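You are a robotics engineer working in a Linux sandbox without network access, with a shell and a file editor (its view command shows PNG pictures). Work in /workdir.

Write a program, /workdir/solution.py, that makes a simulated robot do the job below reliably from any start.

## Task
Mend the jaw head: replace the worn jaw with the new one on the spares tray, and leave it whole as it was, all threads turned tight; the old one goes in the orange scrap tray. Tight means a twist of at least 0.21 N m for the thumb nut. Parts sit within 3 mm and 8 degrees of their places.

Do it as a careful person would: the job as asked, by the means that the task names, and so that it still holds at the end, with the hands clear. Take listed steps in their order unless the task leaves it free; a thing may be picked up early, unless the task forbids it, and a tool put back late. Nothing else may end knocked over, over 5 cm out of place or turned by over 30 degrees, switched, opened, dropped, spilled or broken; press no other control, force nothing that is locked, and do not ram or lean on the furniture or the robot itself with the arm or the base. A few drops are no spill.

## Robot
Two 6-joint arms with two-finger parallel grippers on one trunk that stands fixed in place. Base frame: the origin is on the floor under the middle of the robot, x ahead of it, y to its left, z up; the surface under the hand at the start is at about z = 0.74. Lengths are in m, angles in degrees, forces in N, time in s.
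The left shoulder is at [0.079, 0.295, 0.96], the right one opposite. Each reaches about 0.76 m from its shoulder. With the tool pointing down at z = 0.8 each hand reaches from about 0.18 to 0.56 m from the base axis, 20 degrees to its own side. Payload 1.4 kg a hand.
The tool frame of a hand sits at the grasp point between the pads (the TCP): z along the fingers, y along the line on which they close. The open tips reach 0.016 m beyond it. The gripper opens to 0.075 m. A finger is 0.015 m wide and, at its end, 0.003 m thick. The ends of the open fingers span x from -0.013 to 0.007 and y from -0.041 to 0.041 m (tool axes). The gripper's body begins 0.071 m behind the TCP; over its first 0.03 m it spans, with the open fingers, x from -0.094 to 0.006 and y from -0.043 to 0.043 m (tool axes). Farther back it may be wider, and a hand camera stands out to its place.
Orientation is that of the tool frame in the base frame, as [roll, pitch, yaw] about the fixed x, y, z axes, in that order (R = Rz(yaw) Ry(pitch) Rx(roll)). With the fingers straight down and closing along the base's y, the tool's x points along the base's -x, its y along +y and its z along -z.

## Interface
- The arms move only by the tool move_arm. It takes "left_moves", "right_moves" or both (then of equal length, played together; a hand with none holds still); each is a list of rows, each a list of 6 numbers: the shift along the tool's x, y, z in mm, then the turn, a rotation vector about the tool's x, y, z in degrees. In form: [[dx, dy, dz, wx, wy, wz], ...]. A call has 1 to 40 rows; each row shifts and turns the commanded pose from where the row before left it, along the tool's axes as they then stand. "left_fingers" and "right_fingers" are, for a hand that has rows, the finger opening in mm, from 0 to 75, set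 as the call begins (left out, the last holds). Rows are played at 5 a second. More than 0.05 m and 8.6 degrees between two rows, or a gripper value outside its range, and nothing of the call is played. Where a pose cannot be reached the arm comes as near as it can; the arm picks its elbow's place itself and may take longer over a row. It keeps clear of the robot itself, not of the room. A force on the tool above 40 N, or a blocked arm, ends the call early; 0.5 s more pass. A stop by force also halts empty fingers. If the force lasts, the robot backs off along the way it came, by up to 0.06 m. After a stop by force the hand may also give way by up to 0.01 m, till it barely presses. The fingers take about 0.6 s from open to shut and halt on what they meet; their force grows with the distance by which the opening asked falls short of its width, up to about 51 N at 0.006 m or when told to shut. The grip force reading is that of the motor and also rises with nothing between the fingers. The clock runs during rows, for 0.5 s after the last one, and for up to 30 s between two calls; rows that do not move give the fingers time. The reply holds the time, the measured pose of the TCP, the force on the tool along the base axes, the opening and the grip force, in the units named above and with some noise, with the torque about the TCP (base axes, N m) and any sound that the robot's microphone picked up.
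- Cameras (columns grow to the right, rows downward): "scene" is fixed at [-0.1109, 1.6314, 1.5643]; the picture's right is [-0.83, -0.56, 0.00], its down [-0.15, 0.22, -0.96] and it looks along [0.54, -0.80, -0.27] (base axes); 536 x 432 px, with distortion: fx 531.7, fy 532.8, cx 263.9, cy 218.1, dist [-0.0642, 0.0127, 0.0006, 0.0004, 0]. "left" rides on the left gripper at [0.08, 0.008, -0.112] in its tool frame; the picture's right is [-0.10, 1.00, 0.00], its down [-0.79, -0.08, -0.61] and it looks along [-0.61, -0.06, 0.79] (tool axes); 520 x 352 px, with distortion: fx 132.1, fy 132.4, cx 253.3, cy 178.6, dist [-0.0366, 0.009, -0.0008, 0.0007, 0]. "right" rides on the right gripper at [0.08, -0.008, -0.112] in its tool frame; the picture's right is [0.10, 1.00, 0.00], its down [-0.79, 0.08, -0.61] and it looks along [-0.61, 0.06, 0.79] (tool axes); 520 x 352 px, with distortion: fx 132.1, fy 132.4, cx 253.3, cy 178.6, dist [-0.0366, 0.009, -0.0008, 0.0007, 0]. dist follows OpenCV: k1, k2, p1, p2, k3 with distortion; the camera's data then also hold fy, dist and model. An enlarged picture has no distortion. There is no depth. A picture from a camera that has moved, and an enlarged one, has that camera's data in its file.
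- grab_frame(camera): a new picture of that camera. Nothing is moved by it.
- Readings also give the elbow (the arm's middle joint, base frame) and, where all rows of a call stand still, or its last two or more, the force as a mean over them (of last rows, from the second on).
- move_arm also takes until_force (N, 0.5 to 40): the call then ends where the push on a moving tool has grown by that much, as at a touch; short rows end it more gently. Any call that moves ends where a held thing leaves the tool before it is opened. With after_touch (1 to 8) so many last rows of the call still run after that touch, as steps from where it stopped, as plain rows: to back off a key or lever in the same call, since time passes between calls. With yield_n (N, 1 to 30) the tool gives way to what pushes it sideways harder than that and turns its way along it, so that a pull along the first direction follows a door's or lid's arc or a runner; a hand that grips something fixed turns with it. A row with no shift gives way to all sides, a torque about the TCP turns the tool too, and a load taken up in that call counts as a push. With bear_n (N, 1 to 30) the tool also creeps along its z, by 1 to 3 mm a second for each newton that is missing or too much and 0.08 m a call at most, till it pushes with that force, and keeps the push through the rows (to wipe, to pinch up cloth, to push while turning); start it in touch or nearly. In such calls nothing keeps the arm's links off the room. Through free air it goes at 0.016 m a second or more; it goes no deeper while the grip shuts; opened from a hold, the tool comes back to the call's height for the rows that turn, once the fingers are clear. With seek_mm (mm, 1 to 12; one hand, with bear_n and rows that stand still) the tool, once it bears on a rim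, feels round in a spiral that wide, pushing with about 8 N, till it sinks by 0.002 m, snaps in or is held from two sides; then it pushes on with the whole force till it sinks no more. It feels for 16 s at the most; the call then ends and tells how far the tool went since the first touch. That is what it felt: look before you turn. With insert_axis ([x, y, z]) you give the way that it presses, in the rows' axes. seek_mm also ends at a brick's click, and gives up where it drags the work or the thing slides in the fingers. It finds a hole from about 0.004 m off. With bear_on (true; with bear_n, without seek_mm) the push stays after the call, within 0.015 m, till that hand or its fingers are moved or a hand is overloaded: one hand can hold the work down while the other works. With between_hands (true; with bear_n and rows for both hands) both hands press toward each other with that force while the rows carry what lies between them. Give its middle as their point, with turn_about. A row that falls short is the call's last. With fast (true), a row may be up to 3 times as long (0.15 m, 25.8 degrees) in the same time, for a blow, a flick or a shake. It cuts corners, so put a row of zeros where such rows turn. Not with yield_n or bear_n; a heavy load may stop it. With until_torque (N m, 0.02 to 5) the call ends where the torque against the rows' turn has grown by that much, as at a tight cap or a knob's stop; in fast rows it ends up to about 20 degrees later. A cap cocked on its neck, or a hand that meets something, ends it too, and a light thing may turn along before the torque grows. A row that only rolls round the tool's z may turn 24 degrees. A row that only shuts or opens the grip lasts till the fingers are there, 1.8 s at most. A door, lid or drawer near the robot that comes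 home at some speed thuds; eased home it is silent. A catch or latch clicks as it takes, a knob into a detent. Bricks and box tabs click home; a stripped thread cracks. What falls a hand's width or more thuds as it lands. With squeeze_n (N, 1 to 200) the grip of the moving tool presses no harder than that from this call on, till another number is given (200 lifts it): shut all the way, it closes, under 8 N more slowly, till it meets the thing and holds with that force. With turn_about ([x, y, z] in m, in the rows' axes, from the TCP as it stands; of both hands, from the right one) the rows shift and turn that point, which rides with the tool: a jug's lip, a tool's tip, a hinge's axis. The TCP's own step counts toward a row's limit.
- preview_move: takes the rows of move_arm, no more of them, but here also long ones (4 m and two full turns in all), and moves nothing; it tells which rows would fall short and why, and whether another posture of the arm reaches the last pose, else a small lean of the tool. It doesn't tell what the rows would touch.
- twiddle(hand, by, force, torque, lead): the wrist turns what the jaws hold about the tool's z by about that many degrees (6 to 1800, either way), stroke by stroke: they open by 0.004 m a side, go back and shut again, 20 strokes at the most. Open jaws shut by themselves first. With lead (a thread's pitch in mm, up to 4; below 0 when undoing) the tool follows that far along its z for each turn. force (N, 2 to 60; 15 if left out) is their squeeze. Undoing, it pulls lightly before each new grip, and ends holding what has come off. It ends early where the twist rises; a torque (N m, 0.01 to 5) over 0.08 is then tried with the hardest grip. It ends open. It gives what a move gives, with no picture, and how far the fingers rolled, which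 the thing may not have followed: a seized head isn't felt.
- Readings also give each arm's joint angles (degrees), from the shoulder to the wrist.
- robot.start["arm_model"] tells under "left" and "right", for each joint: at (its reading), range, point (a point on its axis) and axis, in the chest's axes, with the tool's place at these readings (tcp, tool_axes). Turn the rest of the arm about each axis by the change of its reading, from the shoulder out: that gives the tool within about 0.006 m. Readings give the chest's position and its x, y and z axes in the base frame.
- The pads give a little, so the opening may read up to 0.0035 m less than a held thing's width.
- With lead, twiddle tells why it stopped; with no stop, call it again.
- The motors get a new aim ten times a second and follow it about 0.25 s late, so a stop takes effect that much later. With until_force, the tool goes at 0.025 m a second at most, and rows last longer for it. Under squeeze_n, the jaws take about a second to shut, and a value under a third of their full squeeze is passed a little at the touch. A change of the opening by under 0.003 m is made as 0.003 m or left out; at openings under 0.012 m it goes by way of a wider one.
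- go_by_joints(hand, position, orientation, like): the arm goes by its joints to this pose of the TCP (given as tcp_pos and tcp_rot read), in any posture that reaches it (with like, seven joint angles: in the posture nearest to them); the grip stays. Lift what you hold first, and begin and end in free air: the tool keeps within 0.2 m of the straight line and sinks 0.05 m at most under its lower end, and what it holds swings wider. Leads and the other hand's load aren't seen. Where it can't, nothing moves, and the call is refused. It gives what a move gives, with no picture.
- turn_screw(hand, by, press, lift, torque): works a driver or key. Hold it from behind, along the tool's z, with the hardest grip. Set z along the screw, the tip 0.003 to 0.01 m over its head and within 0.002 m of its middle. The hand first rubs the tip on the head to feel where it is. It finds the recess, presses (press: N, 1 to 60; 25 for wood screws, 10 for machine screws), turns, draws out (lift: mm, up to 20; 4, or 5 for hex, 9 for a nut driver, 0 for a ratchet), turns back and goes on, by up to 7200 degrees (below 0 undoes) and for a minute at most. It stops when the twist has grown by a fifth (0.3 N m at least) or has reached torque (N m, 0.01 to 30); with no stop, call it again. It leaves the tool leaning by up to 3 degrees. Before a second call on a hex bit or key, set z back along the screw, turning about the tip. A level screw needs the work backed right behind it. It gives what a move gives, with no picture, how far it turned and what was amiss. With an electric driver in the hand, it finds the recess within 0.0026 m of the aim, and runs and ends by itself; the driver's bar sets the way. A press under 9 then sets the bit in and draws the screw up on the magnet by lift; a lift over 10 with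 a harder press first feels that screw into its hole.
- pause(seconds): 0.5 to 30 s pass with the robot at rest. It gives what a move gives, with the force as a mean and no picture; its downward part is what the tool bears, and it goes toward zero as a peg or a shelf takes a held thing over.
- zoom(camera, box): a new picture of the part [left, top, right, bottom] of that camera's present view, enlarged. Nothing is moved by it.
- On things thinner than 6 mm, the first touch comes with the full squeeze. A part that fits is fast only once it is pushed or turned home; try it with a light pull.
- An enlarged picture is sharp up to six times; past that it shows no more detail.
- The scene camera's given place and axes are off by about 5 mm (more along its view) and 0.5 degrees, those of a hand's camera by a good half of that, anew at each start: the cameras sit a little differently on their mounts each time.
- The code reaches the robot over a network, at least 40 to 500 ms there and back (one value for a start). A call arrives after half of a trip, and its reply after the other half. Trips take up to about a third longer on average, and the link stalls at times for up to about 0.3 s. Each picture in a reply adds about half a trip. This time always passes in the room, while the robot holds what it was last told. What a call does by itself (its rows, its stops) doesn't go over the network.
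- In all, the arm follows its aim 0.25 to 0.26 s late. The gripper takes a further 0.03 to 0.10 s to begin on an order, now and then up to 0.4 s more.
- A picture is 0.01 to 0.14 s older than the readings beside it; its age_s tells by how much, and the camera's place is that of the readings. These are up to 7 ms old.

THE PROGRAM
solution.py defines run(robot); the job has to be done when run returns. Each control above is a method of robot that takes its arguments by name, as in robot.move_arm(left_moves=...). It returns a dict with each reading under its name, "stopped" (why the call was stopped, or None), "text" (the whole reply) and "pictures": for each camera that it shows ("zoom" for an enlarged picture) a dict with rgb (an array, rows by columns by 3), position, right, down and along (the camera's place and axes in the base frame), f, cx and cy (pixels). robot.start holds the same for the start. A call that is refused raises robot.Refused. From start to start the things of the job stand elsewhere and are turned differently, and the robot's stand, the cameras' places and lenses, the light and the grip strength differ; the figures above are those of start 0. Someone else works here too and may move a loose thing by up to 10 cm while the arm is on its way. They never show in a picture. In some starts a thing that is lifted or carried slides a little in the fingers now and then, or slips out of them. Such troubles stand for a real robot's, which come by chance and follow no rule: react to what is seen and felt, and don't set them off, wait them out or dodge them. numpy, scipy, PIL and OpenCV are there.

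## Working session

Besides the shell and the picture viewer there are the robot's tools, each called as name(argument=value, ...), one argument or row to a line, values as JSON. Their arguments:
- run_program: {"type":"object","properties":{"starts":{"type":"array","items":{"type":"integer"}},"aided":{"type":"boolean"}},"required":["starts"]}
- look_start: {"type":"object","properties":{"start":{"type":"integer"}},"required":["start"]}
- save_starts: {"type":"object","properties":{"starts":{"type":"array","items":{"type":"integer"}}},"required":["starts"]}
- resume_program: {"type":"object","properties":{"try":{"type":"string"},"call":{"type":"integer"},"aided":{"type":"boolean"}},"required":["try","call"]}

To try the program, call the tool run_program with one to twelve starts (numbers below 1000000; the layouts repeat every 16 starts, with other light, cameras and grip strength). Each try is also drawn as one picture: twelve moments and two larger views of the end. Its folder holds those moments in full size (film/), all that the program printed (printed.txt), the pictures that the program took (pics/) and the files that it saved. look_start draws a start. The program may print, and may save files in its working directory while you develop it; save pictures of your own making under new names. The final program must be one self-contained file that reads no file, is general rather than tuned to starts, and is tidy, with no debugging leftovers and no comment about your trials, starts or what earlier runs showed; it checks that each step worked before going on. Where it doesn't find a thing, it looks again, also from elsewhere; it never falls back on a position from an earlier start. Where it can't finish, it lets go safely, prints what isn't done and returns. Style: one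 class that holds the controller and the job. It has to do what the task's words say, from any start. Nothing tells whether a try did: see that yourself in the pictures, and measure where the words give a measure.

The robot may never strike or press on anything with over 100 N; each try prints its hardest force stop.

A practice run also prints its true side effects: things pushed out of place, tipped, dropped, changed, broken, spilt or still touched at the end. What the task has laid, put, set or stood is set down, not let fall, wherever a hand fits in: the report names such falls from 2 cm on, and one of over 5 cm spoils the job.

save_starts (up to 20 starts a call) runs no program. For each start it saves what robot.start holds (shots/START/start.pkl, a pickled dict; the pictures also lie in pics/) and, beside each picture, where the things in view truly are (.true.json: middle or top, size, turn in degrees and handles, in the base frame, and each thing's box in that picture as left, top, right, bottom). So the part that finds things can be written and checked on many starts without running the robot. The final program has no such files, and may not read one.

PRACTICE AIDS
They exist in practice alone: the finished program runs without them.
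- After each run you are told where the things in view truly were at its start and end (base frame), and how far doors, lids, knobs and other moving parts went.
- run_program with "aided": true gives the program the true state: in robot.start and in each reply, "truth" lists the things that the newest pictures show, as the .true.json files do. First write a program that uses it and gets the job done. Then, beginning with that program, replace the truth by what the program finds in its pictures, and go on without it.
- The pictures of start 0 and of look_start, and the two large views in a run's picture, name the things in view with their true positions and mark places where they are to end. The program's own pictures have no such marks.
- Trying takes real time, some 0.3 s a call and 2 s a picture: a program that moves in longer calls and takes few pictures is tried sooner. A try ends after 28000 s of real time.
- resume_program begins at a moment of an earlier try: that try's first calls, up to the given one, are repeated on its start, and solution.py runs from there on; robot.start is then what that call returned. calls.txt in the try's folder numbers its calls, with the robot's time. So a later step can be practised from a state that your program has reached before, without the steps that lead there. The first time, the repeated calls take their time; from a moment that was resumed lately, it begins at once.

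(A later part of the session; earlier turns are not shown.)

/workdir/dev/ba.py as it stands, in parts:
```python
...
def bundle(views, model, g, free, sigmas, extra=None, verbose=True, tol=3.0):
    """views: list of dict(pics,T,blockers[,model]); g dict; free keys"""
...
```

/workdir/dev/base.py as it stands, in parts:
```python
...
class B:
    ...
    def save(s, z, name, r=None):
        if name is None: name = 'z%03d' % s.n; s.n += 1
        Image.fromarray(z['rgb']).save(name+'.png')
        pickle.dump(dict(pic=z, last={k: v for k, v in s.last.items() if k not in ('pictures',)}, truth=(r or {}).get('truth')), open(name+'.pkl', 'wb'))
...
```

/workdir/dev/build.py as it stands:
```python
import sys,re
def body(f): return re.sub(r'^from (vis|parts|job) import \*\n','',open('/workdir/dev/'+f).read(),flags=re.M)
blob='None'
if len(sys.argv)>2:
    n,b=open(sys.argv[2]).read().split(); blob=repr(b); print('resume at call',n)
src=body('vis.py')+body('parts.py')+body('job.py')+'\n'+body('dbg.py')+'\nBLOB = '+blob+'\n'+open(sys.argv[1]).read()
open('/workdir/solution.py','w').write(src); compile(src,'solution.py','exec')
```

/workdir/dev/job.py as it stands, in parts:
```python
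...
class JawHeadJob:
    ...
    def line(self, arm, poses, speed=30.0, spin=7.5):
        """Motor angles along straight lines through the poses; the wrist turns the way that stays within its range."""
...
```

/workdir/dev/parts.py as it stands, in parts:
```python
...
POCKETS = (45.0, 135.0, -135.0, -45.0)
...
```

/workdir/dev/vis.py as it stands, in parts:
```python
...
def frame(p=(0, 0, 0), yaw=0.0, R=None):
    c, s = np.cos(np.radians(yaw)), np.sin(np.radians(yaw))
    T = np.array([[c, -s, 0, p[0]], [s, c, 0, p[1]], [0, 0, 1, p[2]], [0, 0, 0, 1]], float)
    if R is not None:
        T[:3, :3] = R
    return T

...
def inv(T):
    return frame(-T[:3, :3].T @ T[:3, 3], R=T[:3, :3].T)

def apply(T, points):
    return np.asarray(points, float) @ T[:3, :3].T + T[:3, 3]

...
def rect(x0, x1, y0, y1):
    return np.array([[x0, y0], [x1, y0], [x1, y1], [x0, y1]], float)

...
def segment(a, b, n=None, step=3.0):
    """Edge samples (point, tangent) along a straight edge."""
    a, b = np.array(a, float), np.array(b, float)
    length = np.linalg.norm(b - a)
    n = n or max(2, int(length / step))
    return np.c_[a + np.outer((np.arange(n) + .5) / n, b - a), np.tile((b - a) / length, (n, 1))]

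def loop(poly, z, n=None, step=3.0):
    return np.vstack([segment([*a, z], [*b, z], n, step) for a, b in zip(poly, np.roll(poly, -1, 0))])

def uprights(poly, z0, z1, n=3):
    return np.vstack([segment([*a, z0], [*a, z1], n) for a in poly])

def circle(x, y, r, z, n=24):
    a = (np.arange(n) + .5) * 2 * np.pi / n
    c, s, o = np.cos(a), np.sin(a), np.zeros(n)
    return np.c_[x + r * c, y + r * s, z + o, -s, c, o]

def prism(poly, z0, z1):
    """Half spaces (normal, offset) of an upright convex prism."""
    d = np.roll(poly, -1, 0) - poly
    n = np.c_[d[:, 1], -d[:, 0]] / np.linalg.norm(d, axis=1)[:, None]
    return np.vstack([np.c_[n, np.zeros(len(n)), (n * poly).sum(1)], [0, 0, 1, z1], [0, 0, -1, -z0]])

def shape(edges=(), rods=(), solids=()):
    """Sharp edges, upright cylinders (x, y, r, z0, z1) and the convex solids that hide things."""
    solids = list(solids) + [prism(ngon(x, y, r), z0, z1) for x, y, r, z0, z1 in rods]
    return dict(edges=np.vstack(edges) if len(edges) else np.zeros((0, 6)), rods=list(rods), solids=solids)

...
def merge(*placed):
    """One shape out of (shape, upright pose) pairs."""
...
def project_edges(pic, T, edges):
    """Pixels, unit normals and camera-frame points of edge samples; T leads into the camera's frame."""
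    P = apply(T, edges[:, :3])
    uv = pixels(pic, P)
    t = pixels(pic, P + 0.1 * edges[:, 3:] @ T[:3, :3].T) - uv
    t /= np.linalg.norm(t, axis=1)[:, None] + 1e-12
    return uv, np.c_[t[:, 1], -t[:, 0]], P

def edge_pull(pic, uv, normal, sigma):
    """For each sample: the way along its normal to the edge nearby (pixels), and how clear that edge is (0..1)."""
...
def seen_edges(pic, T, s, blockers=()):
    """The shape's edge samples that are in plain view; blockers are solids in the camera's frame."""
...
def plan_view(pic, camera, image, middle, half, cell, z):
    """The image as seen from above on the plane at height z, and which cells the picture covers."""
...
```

View /tmp/s.png

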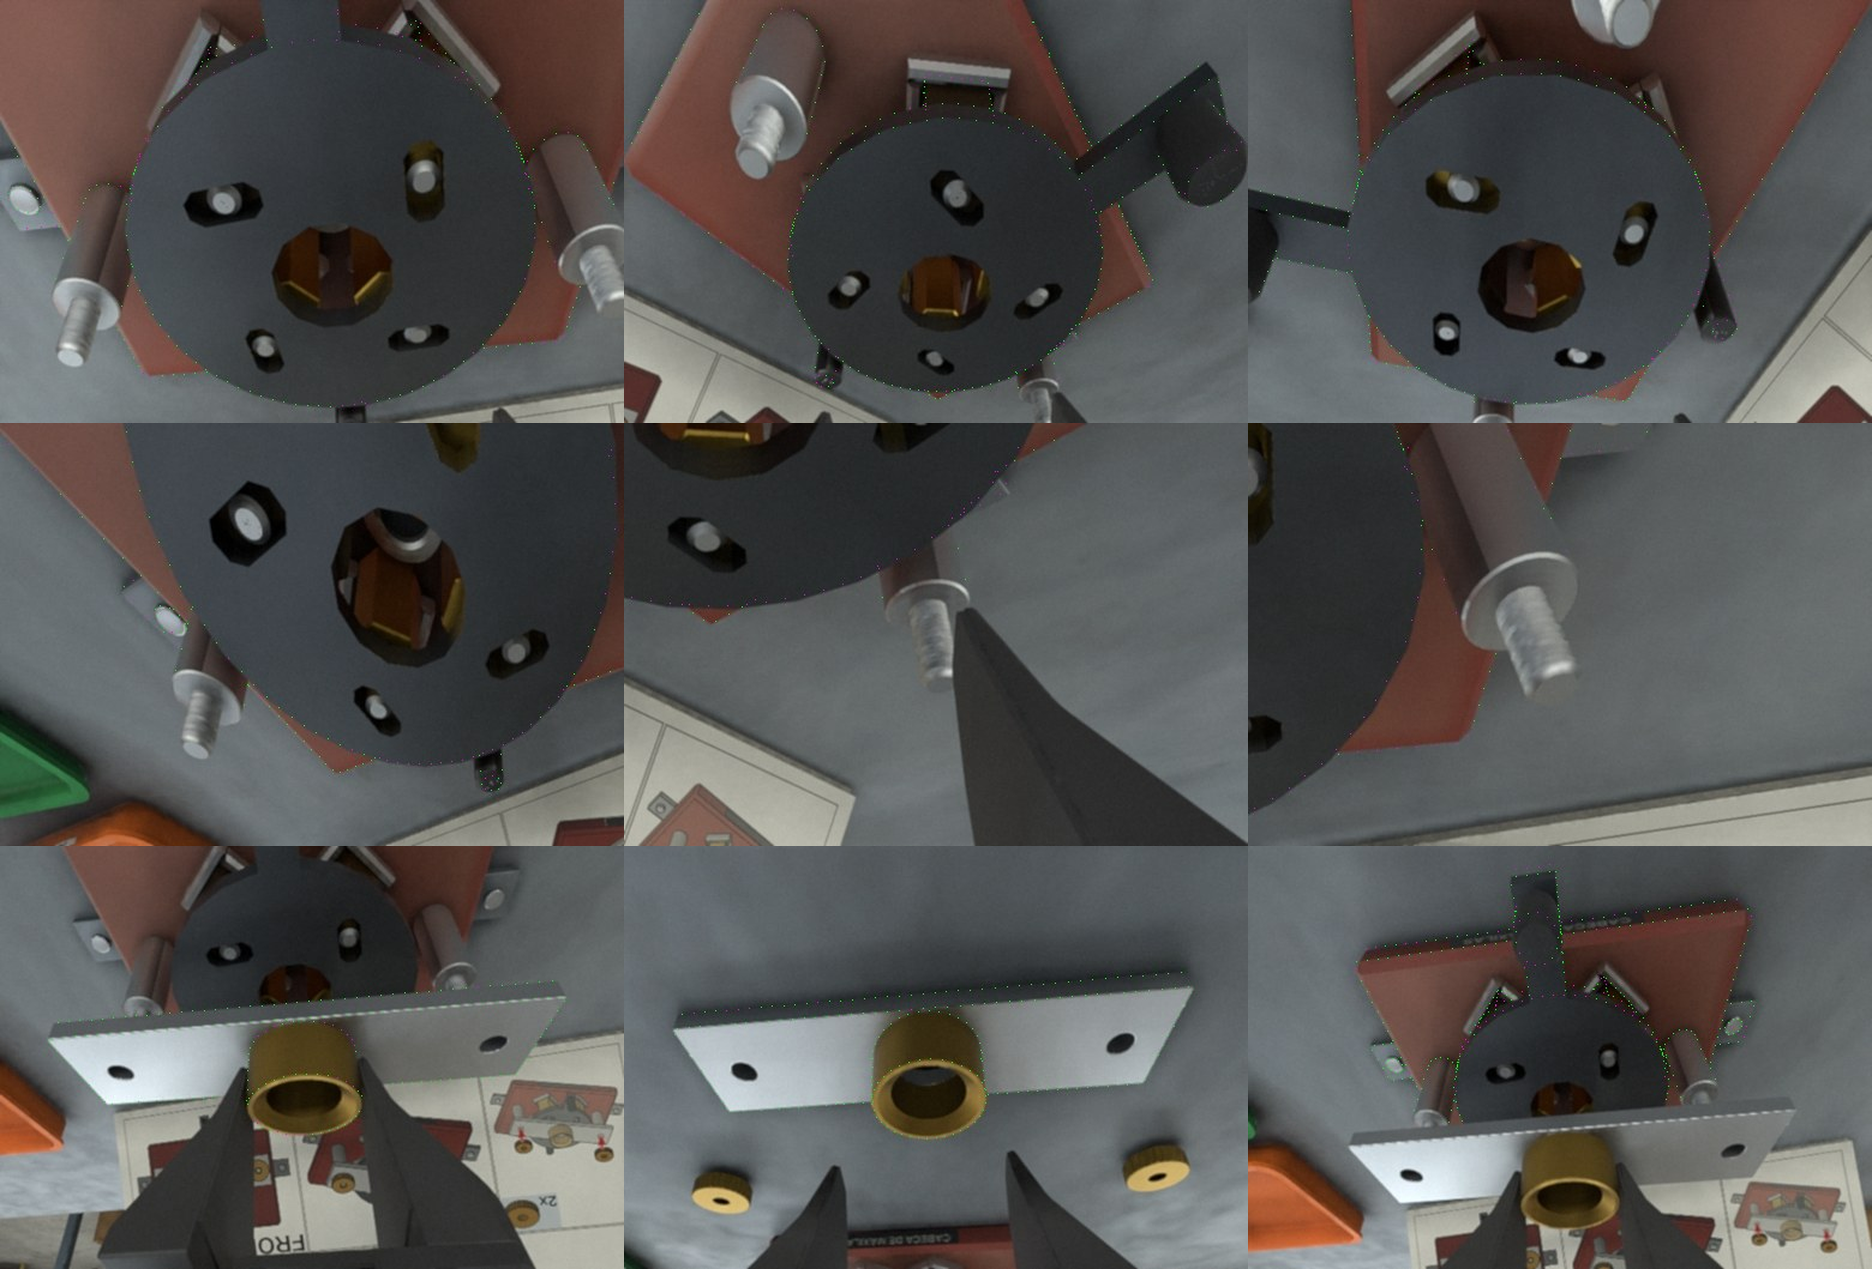

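View /tmp/s2.png

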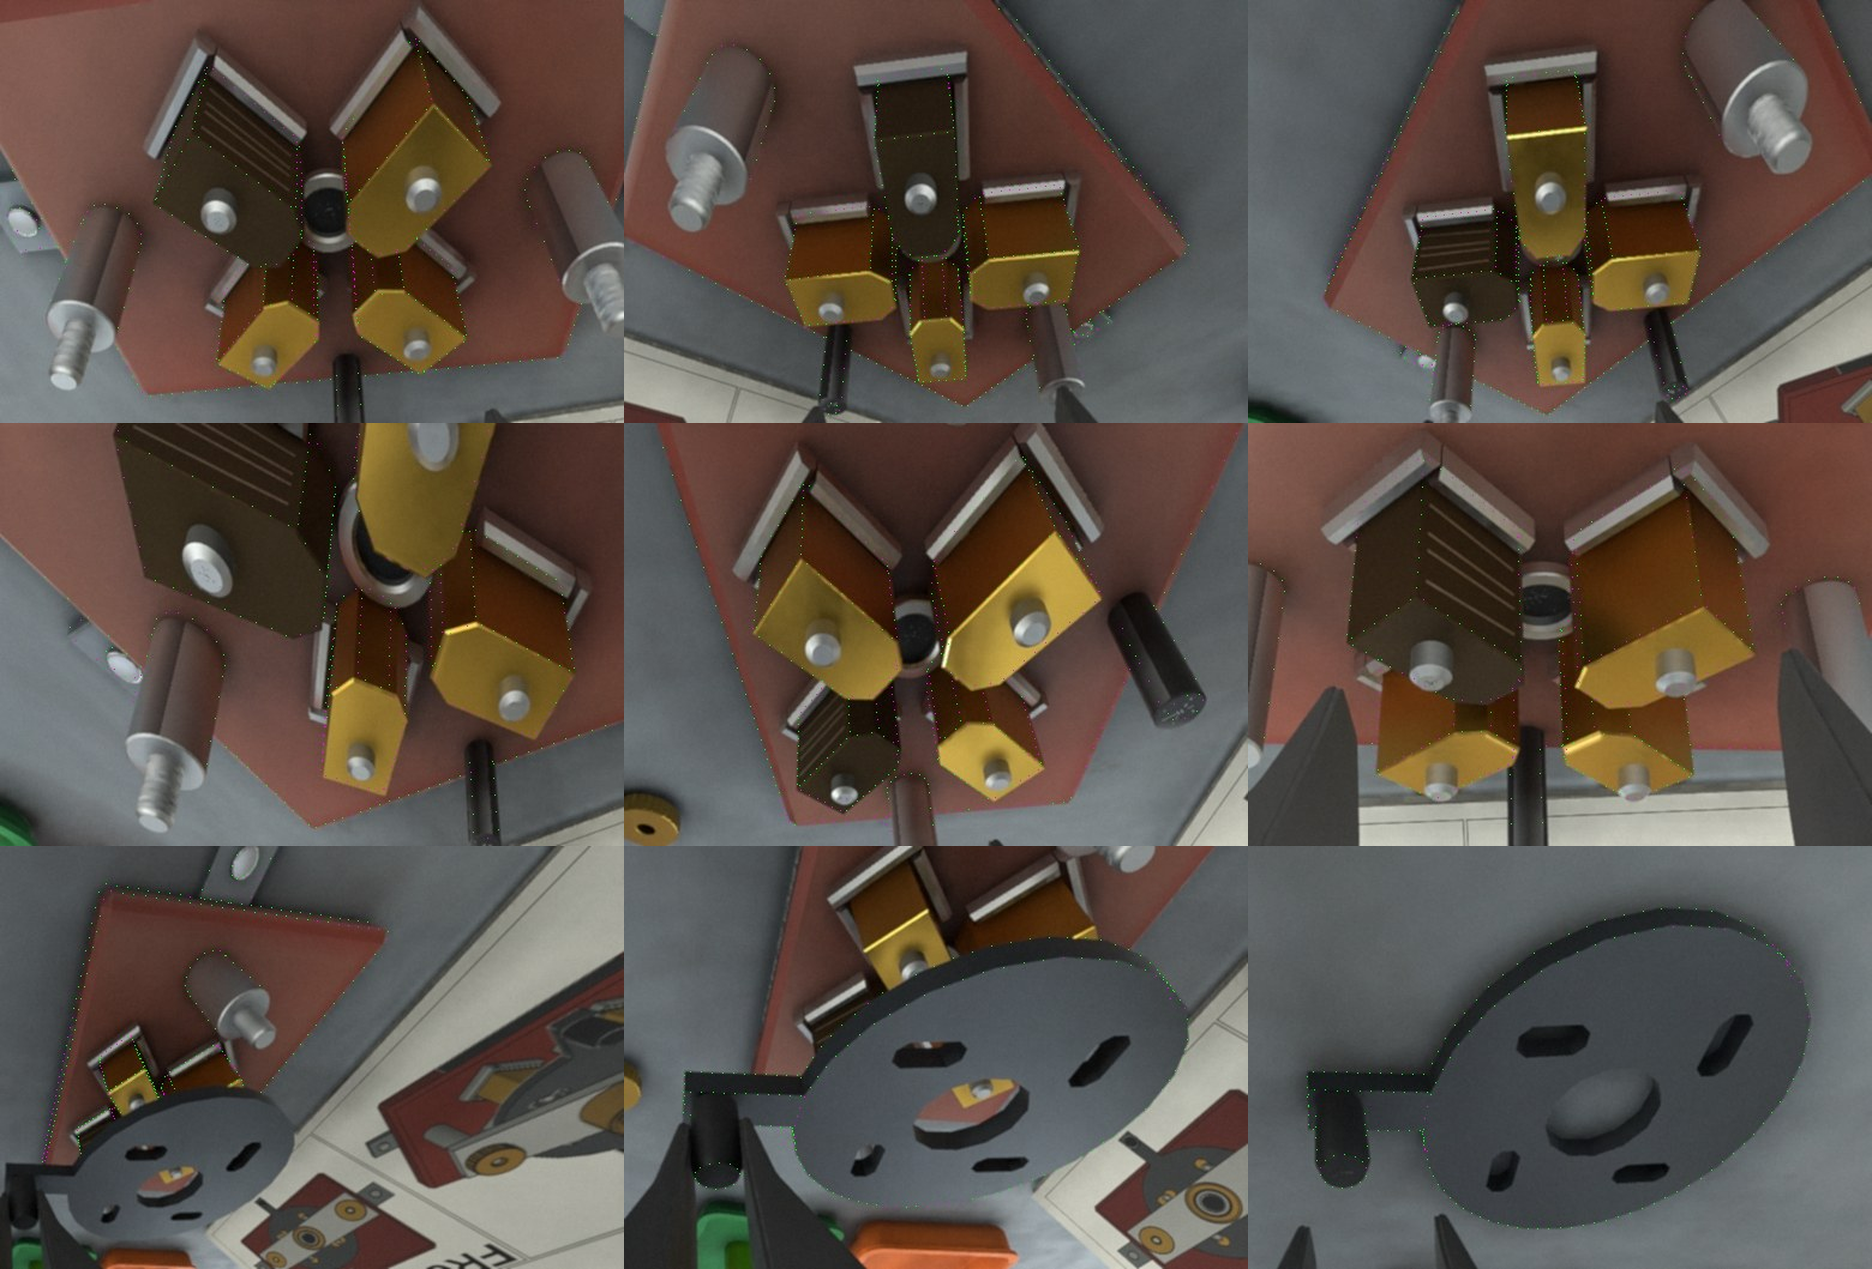

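```bash
cd /workdir
cat > dev/tools.py <<'E'
import pickle, sys
sys.path.insert(0,'/workdir/dev')
from job import *
from PIL import Image, ImageDraw
np.set_printoptions(precision=2, suppress=True, linewidth=200)
def load(f):
    d=pickle.load(open(f,'rb')); d['pic']['rgb']=cv2.imdecode(d['pic']['rgb'],1); return d
def plan(d,z,half,cell=0.2,mid=(0,0),yaw=0,gamma=0.6,T=None):
    cam=inv(frame(yaw=yaw))@inv(d['T'] if T is None else T)
    img,seen,grid=plan_view(d['pic'],cam,d['pic']['rgb'],mid,half,cell,z)
    img=(255*(img/255)**gamma*seen[...,None]).astype(np.uint8)   # rows = x, cols = y
    im=Image.fromarray(np.ascontiguousarray(img.transpose(1,0,2)[::-1])); dr=ImageDraw.Draw(im,'RGBA'); n=im.size[0]
    for v in range(-200,201,5):
        u=(v-mid[0]+half)/cell; w=n-1-(v-mid[1]+half)/cell; a=110 if v%10==0 else 40
        dr.line([(u,0),(u,n)],fill=(0,255,255,a)); dr.line([(0,w),(n,w)],fill=(0,255,255,a))
        if v%10==0: dr.text((u+2,2),str(v),fill=(255,255,0,255)); dr.text((2,w),str(v),fill=(255,255,0,255))
    return im
def overlay(pic,T,s,blockers=(),scale=2,gamma=0.7):
    img=cv2.resize((255*(pic['rgb']/255.)**gamma).astype(np.uint8),None,fx=scale,fy=scale,interpolation=cv2.INTER_CUBIC); E=seen_edges(pic,T,s,blockers)
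    if len(E):
        uv,nn,P=project_edges(pic,T,E); pull,c=edge_pull(pic,uv,nn,1.0)
        for (u,v),ok in zip(uv,(c>.3)&(abs(pull)<1.2)): cv2.circle(img,(int((u+.5)*scale),int((v+.5)*scale)),1,(0,255,0) if ok else (255,0,255),-1)
    return Image.fromarray(img)
def sheet(ims,cols,out='/tmp/s.png'):
    w=max(i.size[0] for i in ims); h=max(i.size[1] for i in ims); S=Image.new('RGB',(w*cols,h*((len(ims)+cols-1)//cols)))
    for k,i in enumerate(ims): S.paste(i,((k%cols)*w,(k//cols)*h))
    S.save(out)
E
cat > /tmp/a.py <<'E'
import sys; sys.path.insert(0,'/workdir/dev')
from tools import *
R='/workdir/runs/008_start8/'
L=lambda n: load(R+n+'.pkl')
sheet([plan(L('d038_ringtop'),64,56,0.18,gamma=.45),plan(L('d053_cam_ring'),8,56,0.18,gamma=.45),plan(L('d057_jaws'),56,56,0.18,yaw=-135),plan(L('d057_jaws'),63,56,0.18,yaw=-135),plan(L('d057_jaws'),28,56,0.18,yaw=-135),plan(L('d059_jaws'),20,56,0.18,yaw=135)],3)
E
python3 /tmp/a.py; sed -n 1,60p dev/ba.py
```

```text
from geo import *
def bundle(views, model, g, free, sigmas, extra=None, verbose=True, tol=3.0):
    """views: list of dict(pics,T,blockers[,model]); g dict; free keys"""
    g=dict(g); g0=dict(g)
    for sigma in sigmas:
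        n=len(free); N=n+6*len(views); A=np.zeros((N,N)); b=np.zeros(N); tot=[];good=0
        cache={}
        for vi,v in enumerate(views):
            m=v.get('model',model)
            if m not in cache: cache[m]=(m(g),[m({**g,k:g[k]+0.01}) for k in free])
            sh,shs=cache[m]
            T=v['T']; eye=inv(T)[:3,3]; E=outline(sh,eye); Es=[outline(s,eye) for s in shs]
            sight=E[:,:3]-eye; sight/=np.linalg.norm(sight,axis=1)[:,None]
            ok=~hidden(E[:,:3],eye,sh['solids'])&~hidden(apply(T,E[:,:3]),np.zeros(3),v.get('blockers',[]))&(np.abs((sight*E[:,3:]).sum(1))<0.97)
            for pic in v['pics']:
                P=apply(T,E[:,:3]); m_=ok&(P[:,2]>15)&inside(pic,pixels(pic,P),5)
                if m_.sum()<3: continue
                uv,nn,P=project_edges(pic,T,E[m_]); sg=sigma*max(1,pic['f']/400) if sigma>1.4 else sigma
                pull,c=edge_pull(pic,uv,nn,sg)
                J=np.stack([((pixels(pic,apply(T,e[m_,:3]))-uv)*nn).sum(1)*100 for e in Es]+[((pixels(pic,apply(T@untwist(0.01*d),E[m_,:3]))-uv)*nn).sum(1)*100 for d in np.eye(6)],1)
                w=c/(1+(pull/sg)**2)/sg**2; idx=np.r_[np.arange(n),n+6*vi+np.arange(6)]
                A[np.ix_(idx,idx)]+=J.T@(J*w[:,None]); b[idx]+=J.T@(w*pull); tot+=list(pull[c>0.3]); good+=len(c)
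        A+=np.diag([1/tol**2]*n+[1e-2]*(N-n)); b[:n]-=np.array([g[k]-g0[k] for k in free])/tol**2
        x=np.linalg.solve(A,b)
        for i,k in enumerate(free): g[k]+=x[i]
        for vi,v in enumerate(views): v['T']=v['T']@untwist(x[n+6*vi:n+6*vi+6])
    sd=np.sqrt(np.diag(np.linalg.inv(A)))
    if verbose: print('rms',np.std(tot).round(2),len(tot)/good,' '.join(f'{k}={g[k]:.2f}({sd[i]:.2f})' for i,k in enumerate(free)))
    return g
def hull(points):
    from scipy.spatial import ConvexHull
    e=np.unique(ConvexHull(points).equations.round(6),axis=0); return np.c_[e[:,:3],-e[:,3]]
def tool_pose(last,h):
    return frame(np.array(last[h+'_tcp_pos'])*1000,R=Rotation.from_euler('xyz',last[h+'_tcp_rot'],degrees=True).as_matrix())
def fingers(gap,m=2):
    out=[]
    for s in (1,-1):
        out.append(hull([(x,s*(gap/2+y),z) for x,y,z in [(7+m,-m,16+m),(7+m,3+m,16+m),(-4-m,-m,16+m),(-4-m,3+m,16+m),(7+m,-m,-71),(7+m,34+m,-71),(-60,-m,-71),(-60,34,-71)]]))
    out.append(prism(rect(-94,8,-60,60),-200,-66))
    return out
```

View /tmp/s.png

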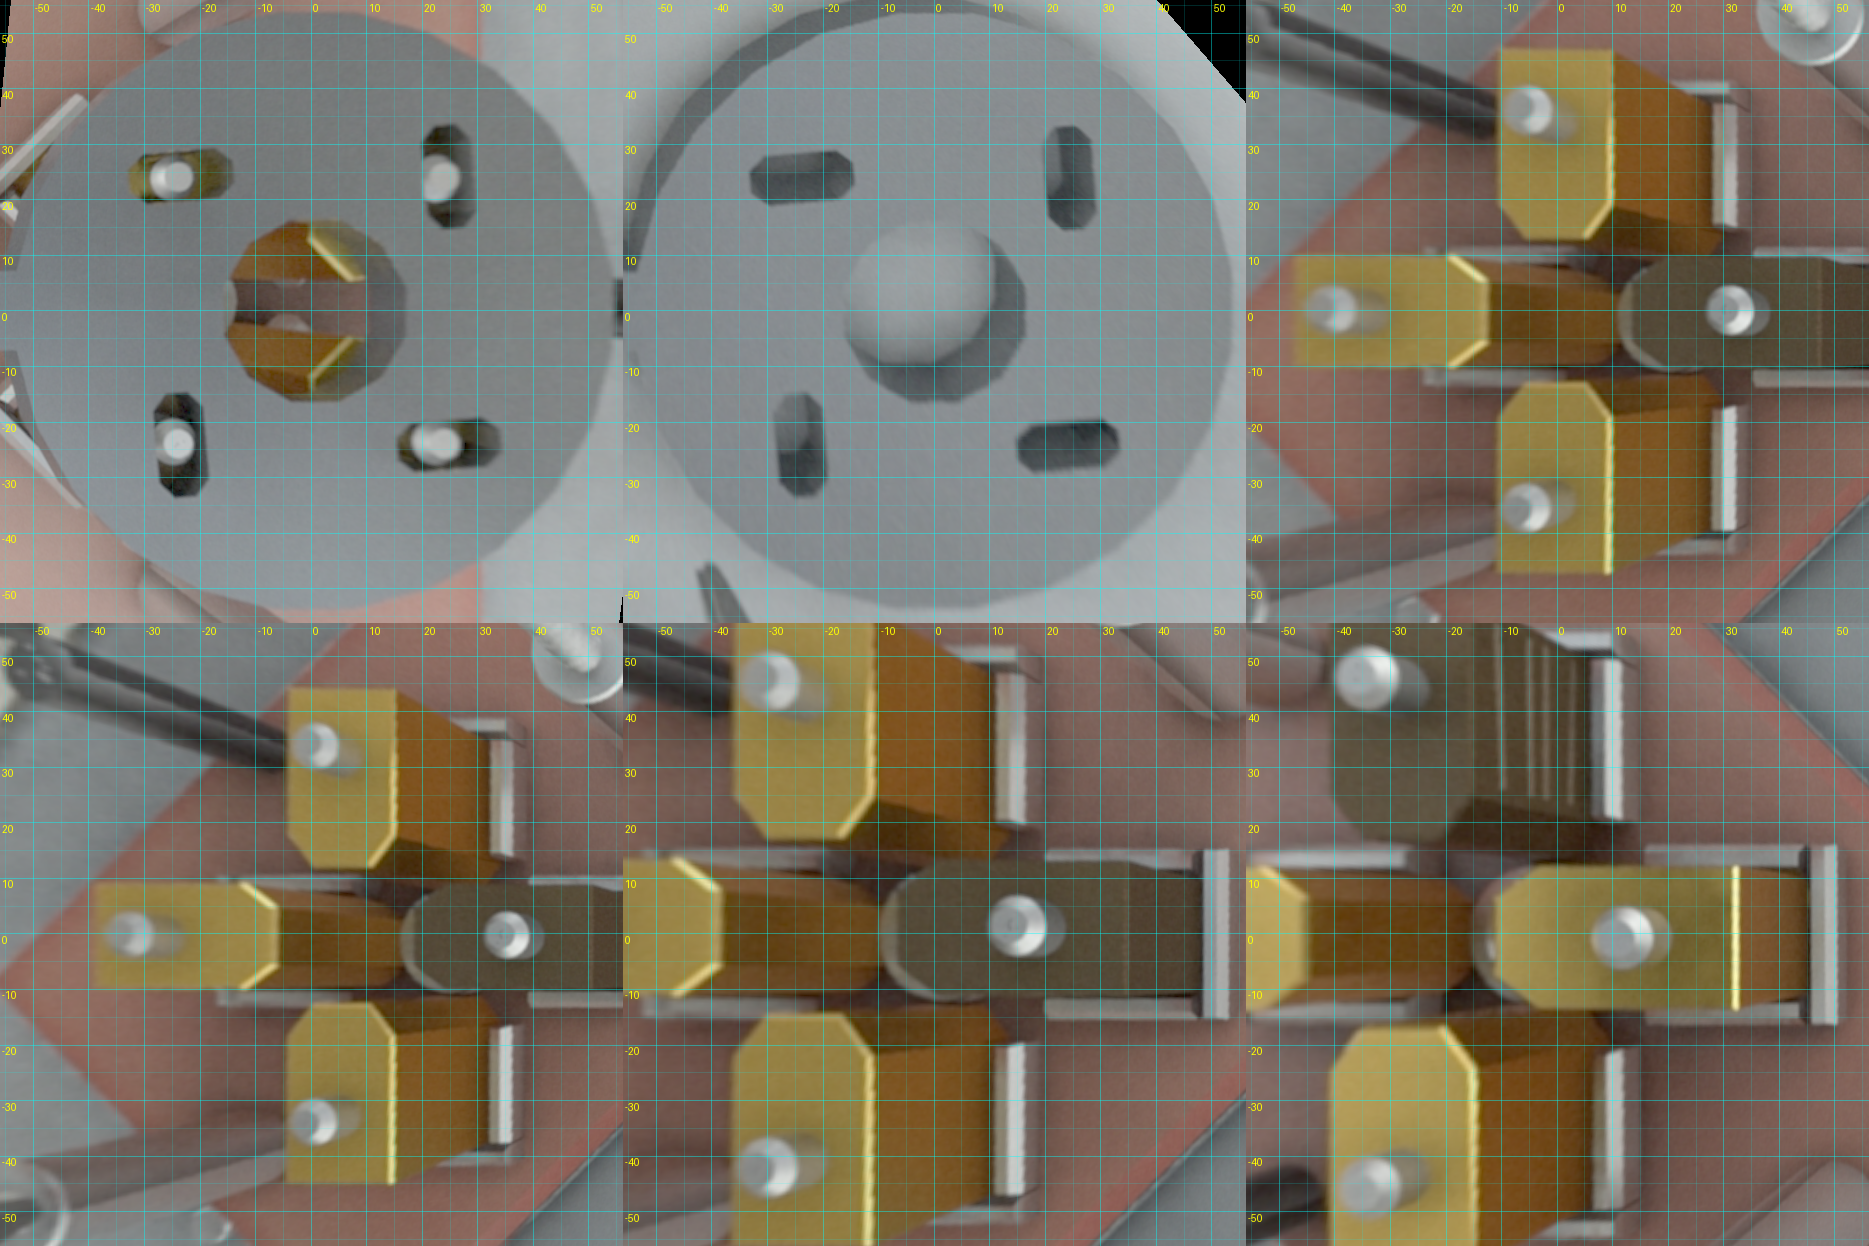

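```bash
cd /workdir && cat > dev/fit_open.py <<'E'
import sys; sys.path.insert(0,'/workdir/dev')
from tools import *
from ba import bundle
R='/workdir/runs/008_start8/'
L=lambda n: load(R+n+'.pkl')
def jaw(g):
    body=np.array([[g['x0'],-g['ny']],[g['nx'],-g['w']],[g['x1'],-g['w']],[g['x1'],g['w']],[g['nx'],g['w']],[g['x0'],g['ny']]])
    return shape([loop(body,0,5),loop(body,g['h'],5),uprights(body,0,g['h'],8),circle(g['px'],0,g['pr'],g['h'],12),circle(g['px'],0,g['pr'],g['pz'],12),circle(g['px'],0,g['pt'],43,10)],[(g['px'],0,g['pr'],g['h'],g['pz'])],[prism(body,0,g['h'])])
def pocket(g):
    E=[];S=[]
    for s in (1,-1):
        E+=[segment([g['s0'],s*g['wo'],g['wz']],[g['s1'],s*g['wo'],g['wz']],8),segment([g['s0'],s*g['wo'],0],[g['s1'],s*g['wo'],0],8),segment([g['s0'],s*g['wm'],g['wz']],[g['s1'],s*g['wm'],g['wz']],8),segment([g['s0'],s*g['wi'],g['wl']],[g['s1'],s*g['wi'],g['wl']],8)]
        S.append(prism(rect(g['s0'],g['s1'],*sorted([s*g['wm'],s*g['wo']])),0,g['wz']))
    E+=[segment([x,-g['bw'],z],[x,g['bw'],z],8) for x,z in ((g['bo'],g['wz']),(g['bo'],0),(g['bm'],g['wz']))]+[segment([g['bo'],s*g['bw'],0],[g['bo'],s*g['bw'],g['wz']],3) for s in (1,-1)]+[segment([g['s0'],s*g['wo'],0],[g['s0'],s*g['wo'],g['wz']],3) for s in (1,-1)]
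    S.append(prism(rect(g['bm'],g['bo'],-g['bw'],g['bw']),0,g['wz']))
    return shape(E,[],S)
def base(g):
    plate=rect(-58,78,-92,92)
    E=[loop(plate,17,step=5),loop(plate,2,step=5),circle(g['kx'],0,g['kr']-.4,g['kz'],8),circle(g['kx'],0,g['kr'],20,8)]; rods=[(g['kx'],0,g['kr'],20,g['kz']-.5)]
    for y in (-70,70):
        E+=[circle(0,y,g['qr'],20,16),circle(0,y,g['qr']-.2,g['qz'],20),circle(0,y,g['tr'],g['tz'],10),circle(0,y,g['sr'],g['qz'],10),circle(0,np.sign(y)*104,4.7,7.5,10)]
        rods+=[(0,y,g['qr'],20,g['qz']),(0,y,g['sr'],g['qz'],g['tz']-2)]
    E+=[circle(0,0,g['cr'],g['cz'],16),circle(0,0,g['ci'],g['cz'],12)]
    return shape(E,rods,[prism(plate,0,17)])
def model(g):
    seats=[frame([0,0,20],a)@frame([30,0,0]) for a in POCKETS]
    J,P=jaw(g),pocket(g)
    return merge((base(g),np.eye(4)),*[(J,T) for T in seats],*[(P,T) for T in seats])
g=dict(x0=-17,x1=17,w=10,nx=-11,ny=5.3,h=36,px=4,pr=3.8,pz=41.5,pt=2.6,s0=-12,s1=18,wo=15,wm=13,wi=11,wz=8,wl=5,bo=22,bm=20,bw=15,kx=69,kr=4.6,kz=64.5,qr=9,qz=65,tr=3,tz=84,sr=4,cr=12,ci=8,cz=23)
names=['d055_jaws','d057_jaws','d059_jaws','d061_jaws','d063_jaws','d065_jaws']
views=[]
for n in names:
    d=L(n); h=L('d%03d_head'%(int(n[1:4])-1)); views.append(dict(pics=[d['pic'],h['pic']],T=d['T'],blockers=d['blockers']))
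if __name__=='__main__':
    g=bundle(views,model,g,list(g),[3,2.5,2,1.5,1.2,1,1,1])
    sheet([overlay(v['pics'][0],v['T'],model(g),v['blockers'],scale=1.75) for v in views],2)
E
python3 dev/fit_open.py
```

```text
rms 0.79 0.9492135293512902 x0=-17.10(0.03) x1=17.24(0.03) w=10.15(0.02) nx=-11.05(0.04) ny=5.40(0.04) h=36.61(0.04) px=4.15(0.02) pr=4.03(0.02) pz=42.52(0.06) pt=4.10(0.03) s0=-10.25(0.07) s1=18.00(3.00) wo=15.16(0.03) wm=11.70(0.04) wi=11.37(0.05) wz=6.30(0.06) wl=6.10(0.12) bo=22.36(0.03) bm=19.60(0.05) bw=15.47(0.06) kx=67.48(0.12) kr=5.37(0.06) kz=65.53(0.19) qr=9.05(0.02) qz=65.96(0.07) tr=3.28(0.05) tz=86.40(0.10) sr=3.46(0.04) cr=12.68(0.07) ci=7.60(0.08) cz=24.22(0.11)
```

View /tmp/s.png

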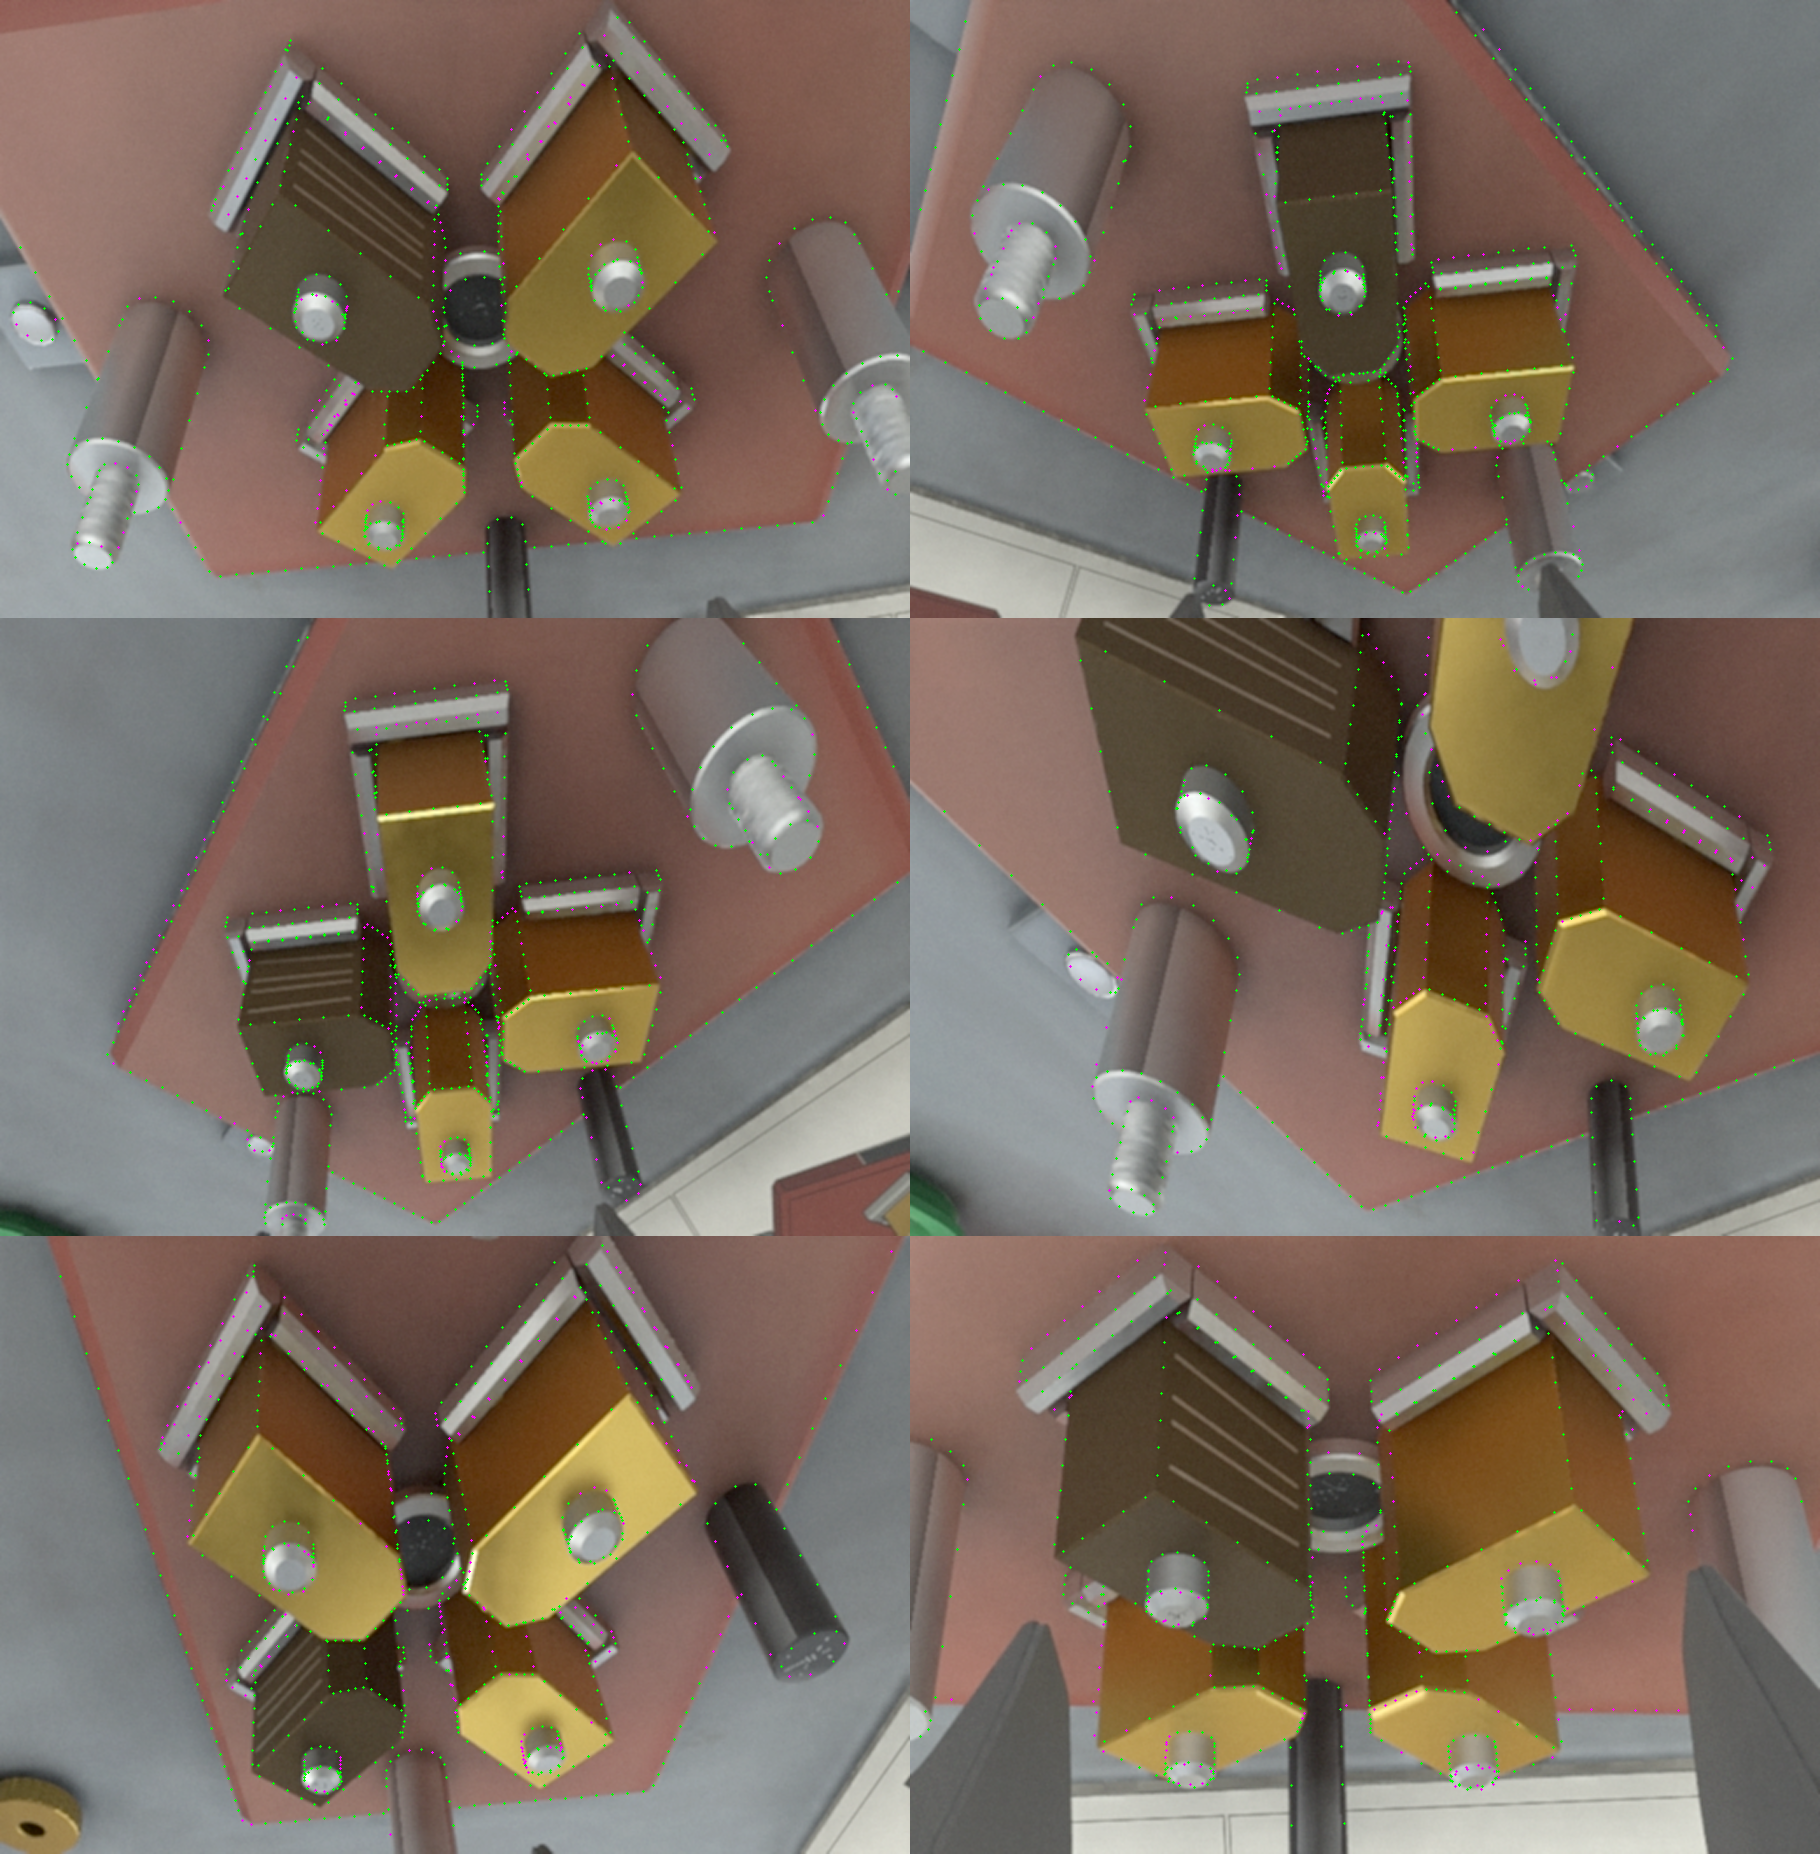

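```bash
cd /workdir && cat > dev/fit_open2.py <<'E'
from fit_open import *
import fit_open as fo
def base(g):
    plate=rect(g['X0'],g['X1'],-g['Y'],g['Y'])
    E=[loop(plate,g['Z1'],step=5),loop(plate,g['Z0'],step=5),circle(g['kx'],0,g['kr']-.2,g['kz'],8),circle(g['kx'],0,g['kr'],20,8)]; rods=[(g['kx'],0,g['kr'],20,g['kz']-.5)]
    E=[loop(plate,g['Z1'],25),loop(plate,g['Z0'],25)]+E[2:]
    for y in (-70,70):
        E+=[circle(0,y,g['qr']-.1,65,20),circle(0,y,g['tr'],g['tz'],10),circle(0,np.sign(y)*g['by'],g['br'],g['bz'],10)]
        rods+=[(0,y,g['qr'],20,65),(0,y,g['sr'],65,g['tz']-2)]
    return shape(E,rods,[prism(plate,0,17)])
def slot(g,a):
    l,w,c=g['sl'],g['sw'],g['sc']
    P=np.array([[-l,-w+c],[-l+c,-w],[l-c,-w],[l,-w+c],[l,w-c],[l-c,w],[-l+c,w],[-l,w-c]])
    return apply(frame(yaw=a)@frame([g['sx'],g['sy'],0],g['sa']),np.c_[P,np.zeros(8)])[:,:2]
def ring(g):
    tab=rect(g['tx'],-53,-g['tw'],g['tw'])
    E=[circle(0,0,g['R'],0,80),circle(0,0,g['R'],8,80),circle(g['nx_'],0,g['nt'],32,14),circle(0,0,g['hr'],8,24)]+[loop(slot(g,a),8,3) for a in (0,90,180,270)]
    for z in (0,8): E+=[segment([*a,z],[*b,z],6) for a,b in zip(tab[[2,3,0]],tab[[3,0,1]])]
    return shape(E,[(0,0,g['R'],0,8),(g['nx_'],0,g['nr'],8,30)],[prism(tab,0,8)])
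def bridge(g):
    plate=rect(-g['bx'],g['bx'],-g['bl'],g['bl'])
    return shape([loop(plate,g['b0'],20),loop(plate,g['b1'],20),circle(0,0,g['fr'],g['fz'],36),circle(0,0,g['fi'],g['fj'],24),circle(0,0,20,8,36),circle(0,70,g['ho'],8,12),circle(0,-70,g['ho'],8,12)],[(0,0,20,8,30)],[prism(plate,0,8)])
seats=[frame([0,0,20],a)@frame([30,0,0]) for a in POCKETS]
def m_open(g): return merge((base(g),np.eye(4)),*[(jaw(g),T) for T in seats])
def m_ring(g): return merge((m_open(g),np.eye(4)),(ring(g),frame([0,0,56])))
g=dict(fo.g,X0=-58,X1=78,Y=92,Z1=17,Z0=2,by=104,br=4.7,bz=7.5,kx=67.5,kr=5.3,kz=65,tz=85.4,tr=3,sr=3.5,pr=4,pz=41.7,pt=2.7,sl=9.2,sw=4.6,sc=2.7,sx=-24,sy=24,sa=3,tx=-88,tw=7,R=53.7,nx_=-79,nt=6.2,nr=7,hr=16,bx=21,bl=86,b0=.5,b1=8,fr=19.8,fz=29.8,fi=14,fj=26,ho=4.5)
for v in views: v['model']=m_open
for n in ('d038_ringtop','d041_ringtop','d044_ringtop','d047_ringtop'):
    d=L(n); k=int(n[1:4]); views.append(dict(pics=[d['pic'],L('d%03d_head'%(k-1))['pic'],L('d%03d_stud'%(k+1))['pic']],T=d['T'],blockers=d['blockers'],model=m_ring))
for n,m in (('d052_cam_ring',ring),('d053_cam_ring',ring),('d035_funnel_bridge',bridge),('d036_funnel_bridge',bridge)):
    d=L(n); views.append(dict(pics=[d['pic']],T=d['T'],blockers=d['blockers'],model=m))
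free='X0 X1 Y Z1 Z0 by br bz kx kr kz tz tr sr qr pr pz nx ny sl sw sc sx sy sa tx tw R nx_ nt nr hr bx b0 b1 fr fz fi fj ho'.split()
g=bundle(views,None,g,free,[2,1.5,1.2,1,1,1])
sheet([overlay(v['pics'][0],v['T'],v['model'](g),v['blockers'],scale=1.2) for v in views[5:]],3)
E
cd dev && python3 fit_open2.py
```

```text
rms 0.71 0.9525099313831709 X0=-58.15(0.04) X1=77.92(0.14) Y=92.04(0.05) Z1=16.14(0.12) Z0=5.12(0.23) by=103.90(0.10) br=4.65(0.05) bz=7.89(0.14) kx=66.45(0.09) kr=5.54(0.04) kz=64.44(0.14) tz=85.34(0.06) tr=3.11(0.03) sr=3.86(0.02) qr=9.06(0.02) pr=4.04(0.01) pz=41.70(0.05) nx=-11.14(0.04) ny=5.46(0.03) sl=9.13(0.03) sw=4.35(0.03) sc=2.68(0.06) sx=-24.08(0.03) sy=24.08(0.03) sa=4.78(0.29) tx=-88.03(0.07) tw=6.99(0.05) R=53.75(0.02) nx_=-79.10(0.06) nt=5.96(0.05) nr=7.15(0.06) hr=16.32(0.03) bx=21.41(0.13) b0=0.80(0.19) b1=7.82(0.12) fr=19.85(0.10) fz=29.74(0.14) fi=14.00(3.00) fj=26.00(3.00) ho=4.16(0.09)
```

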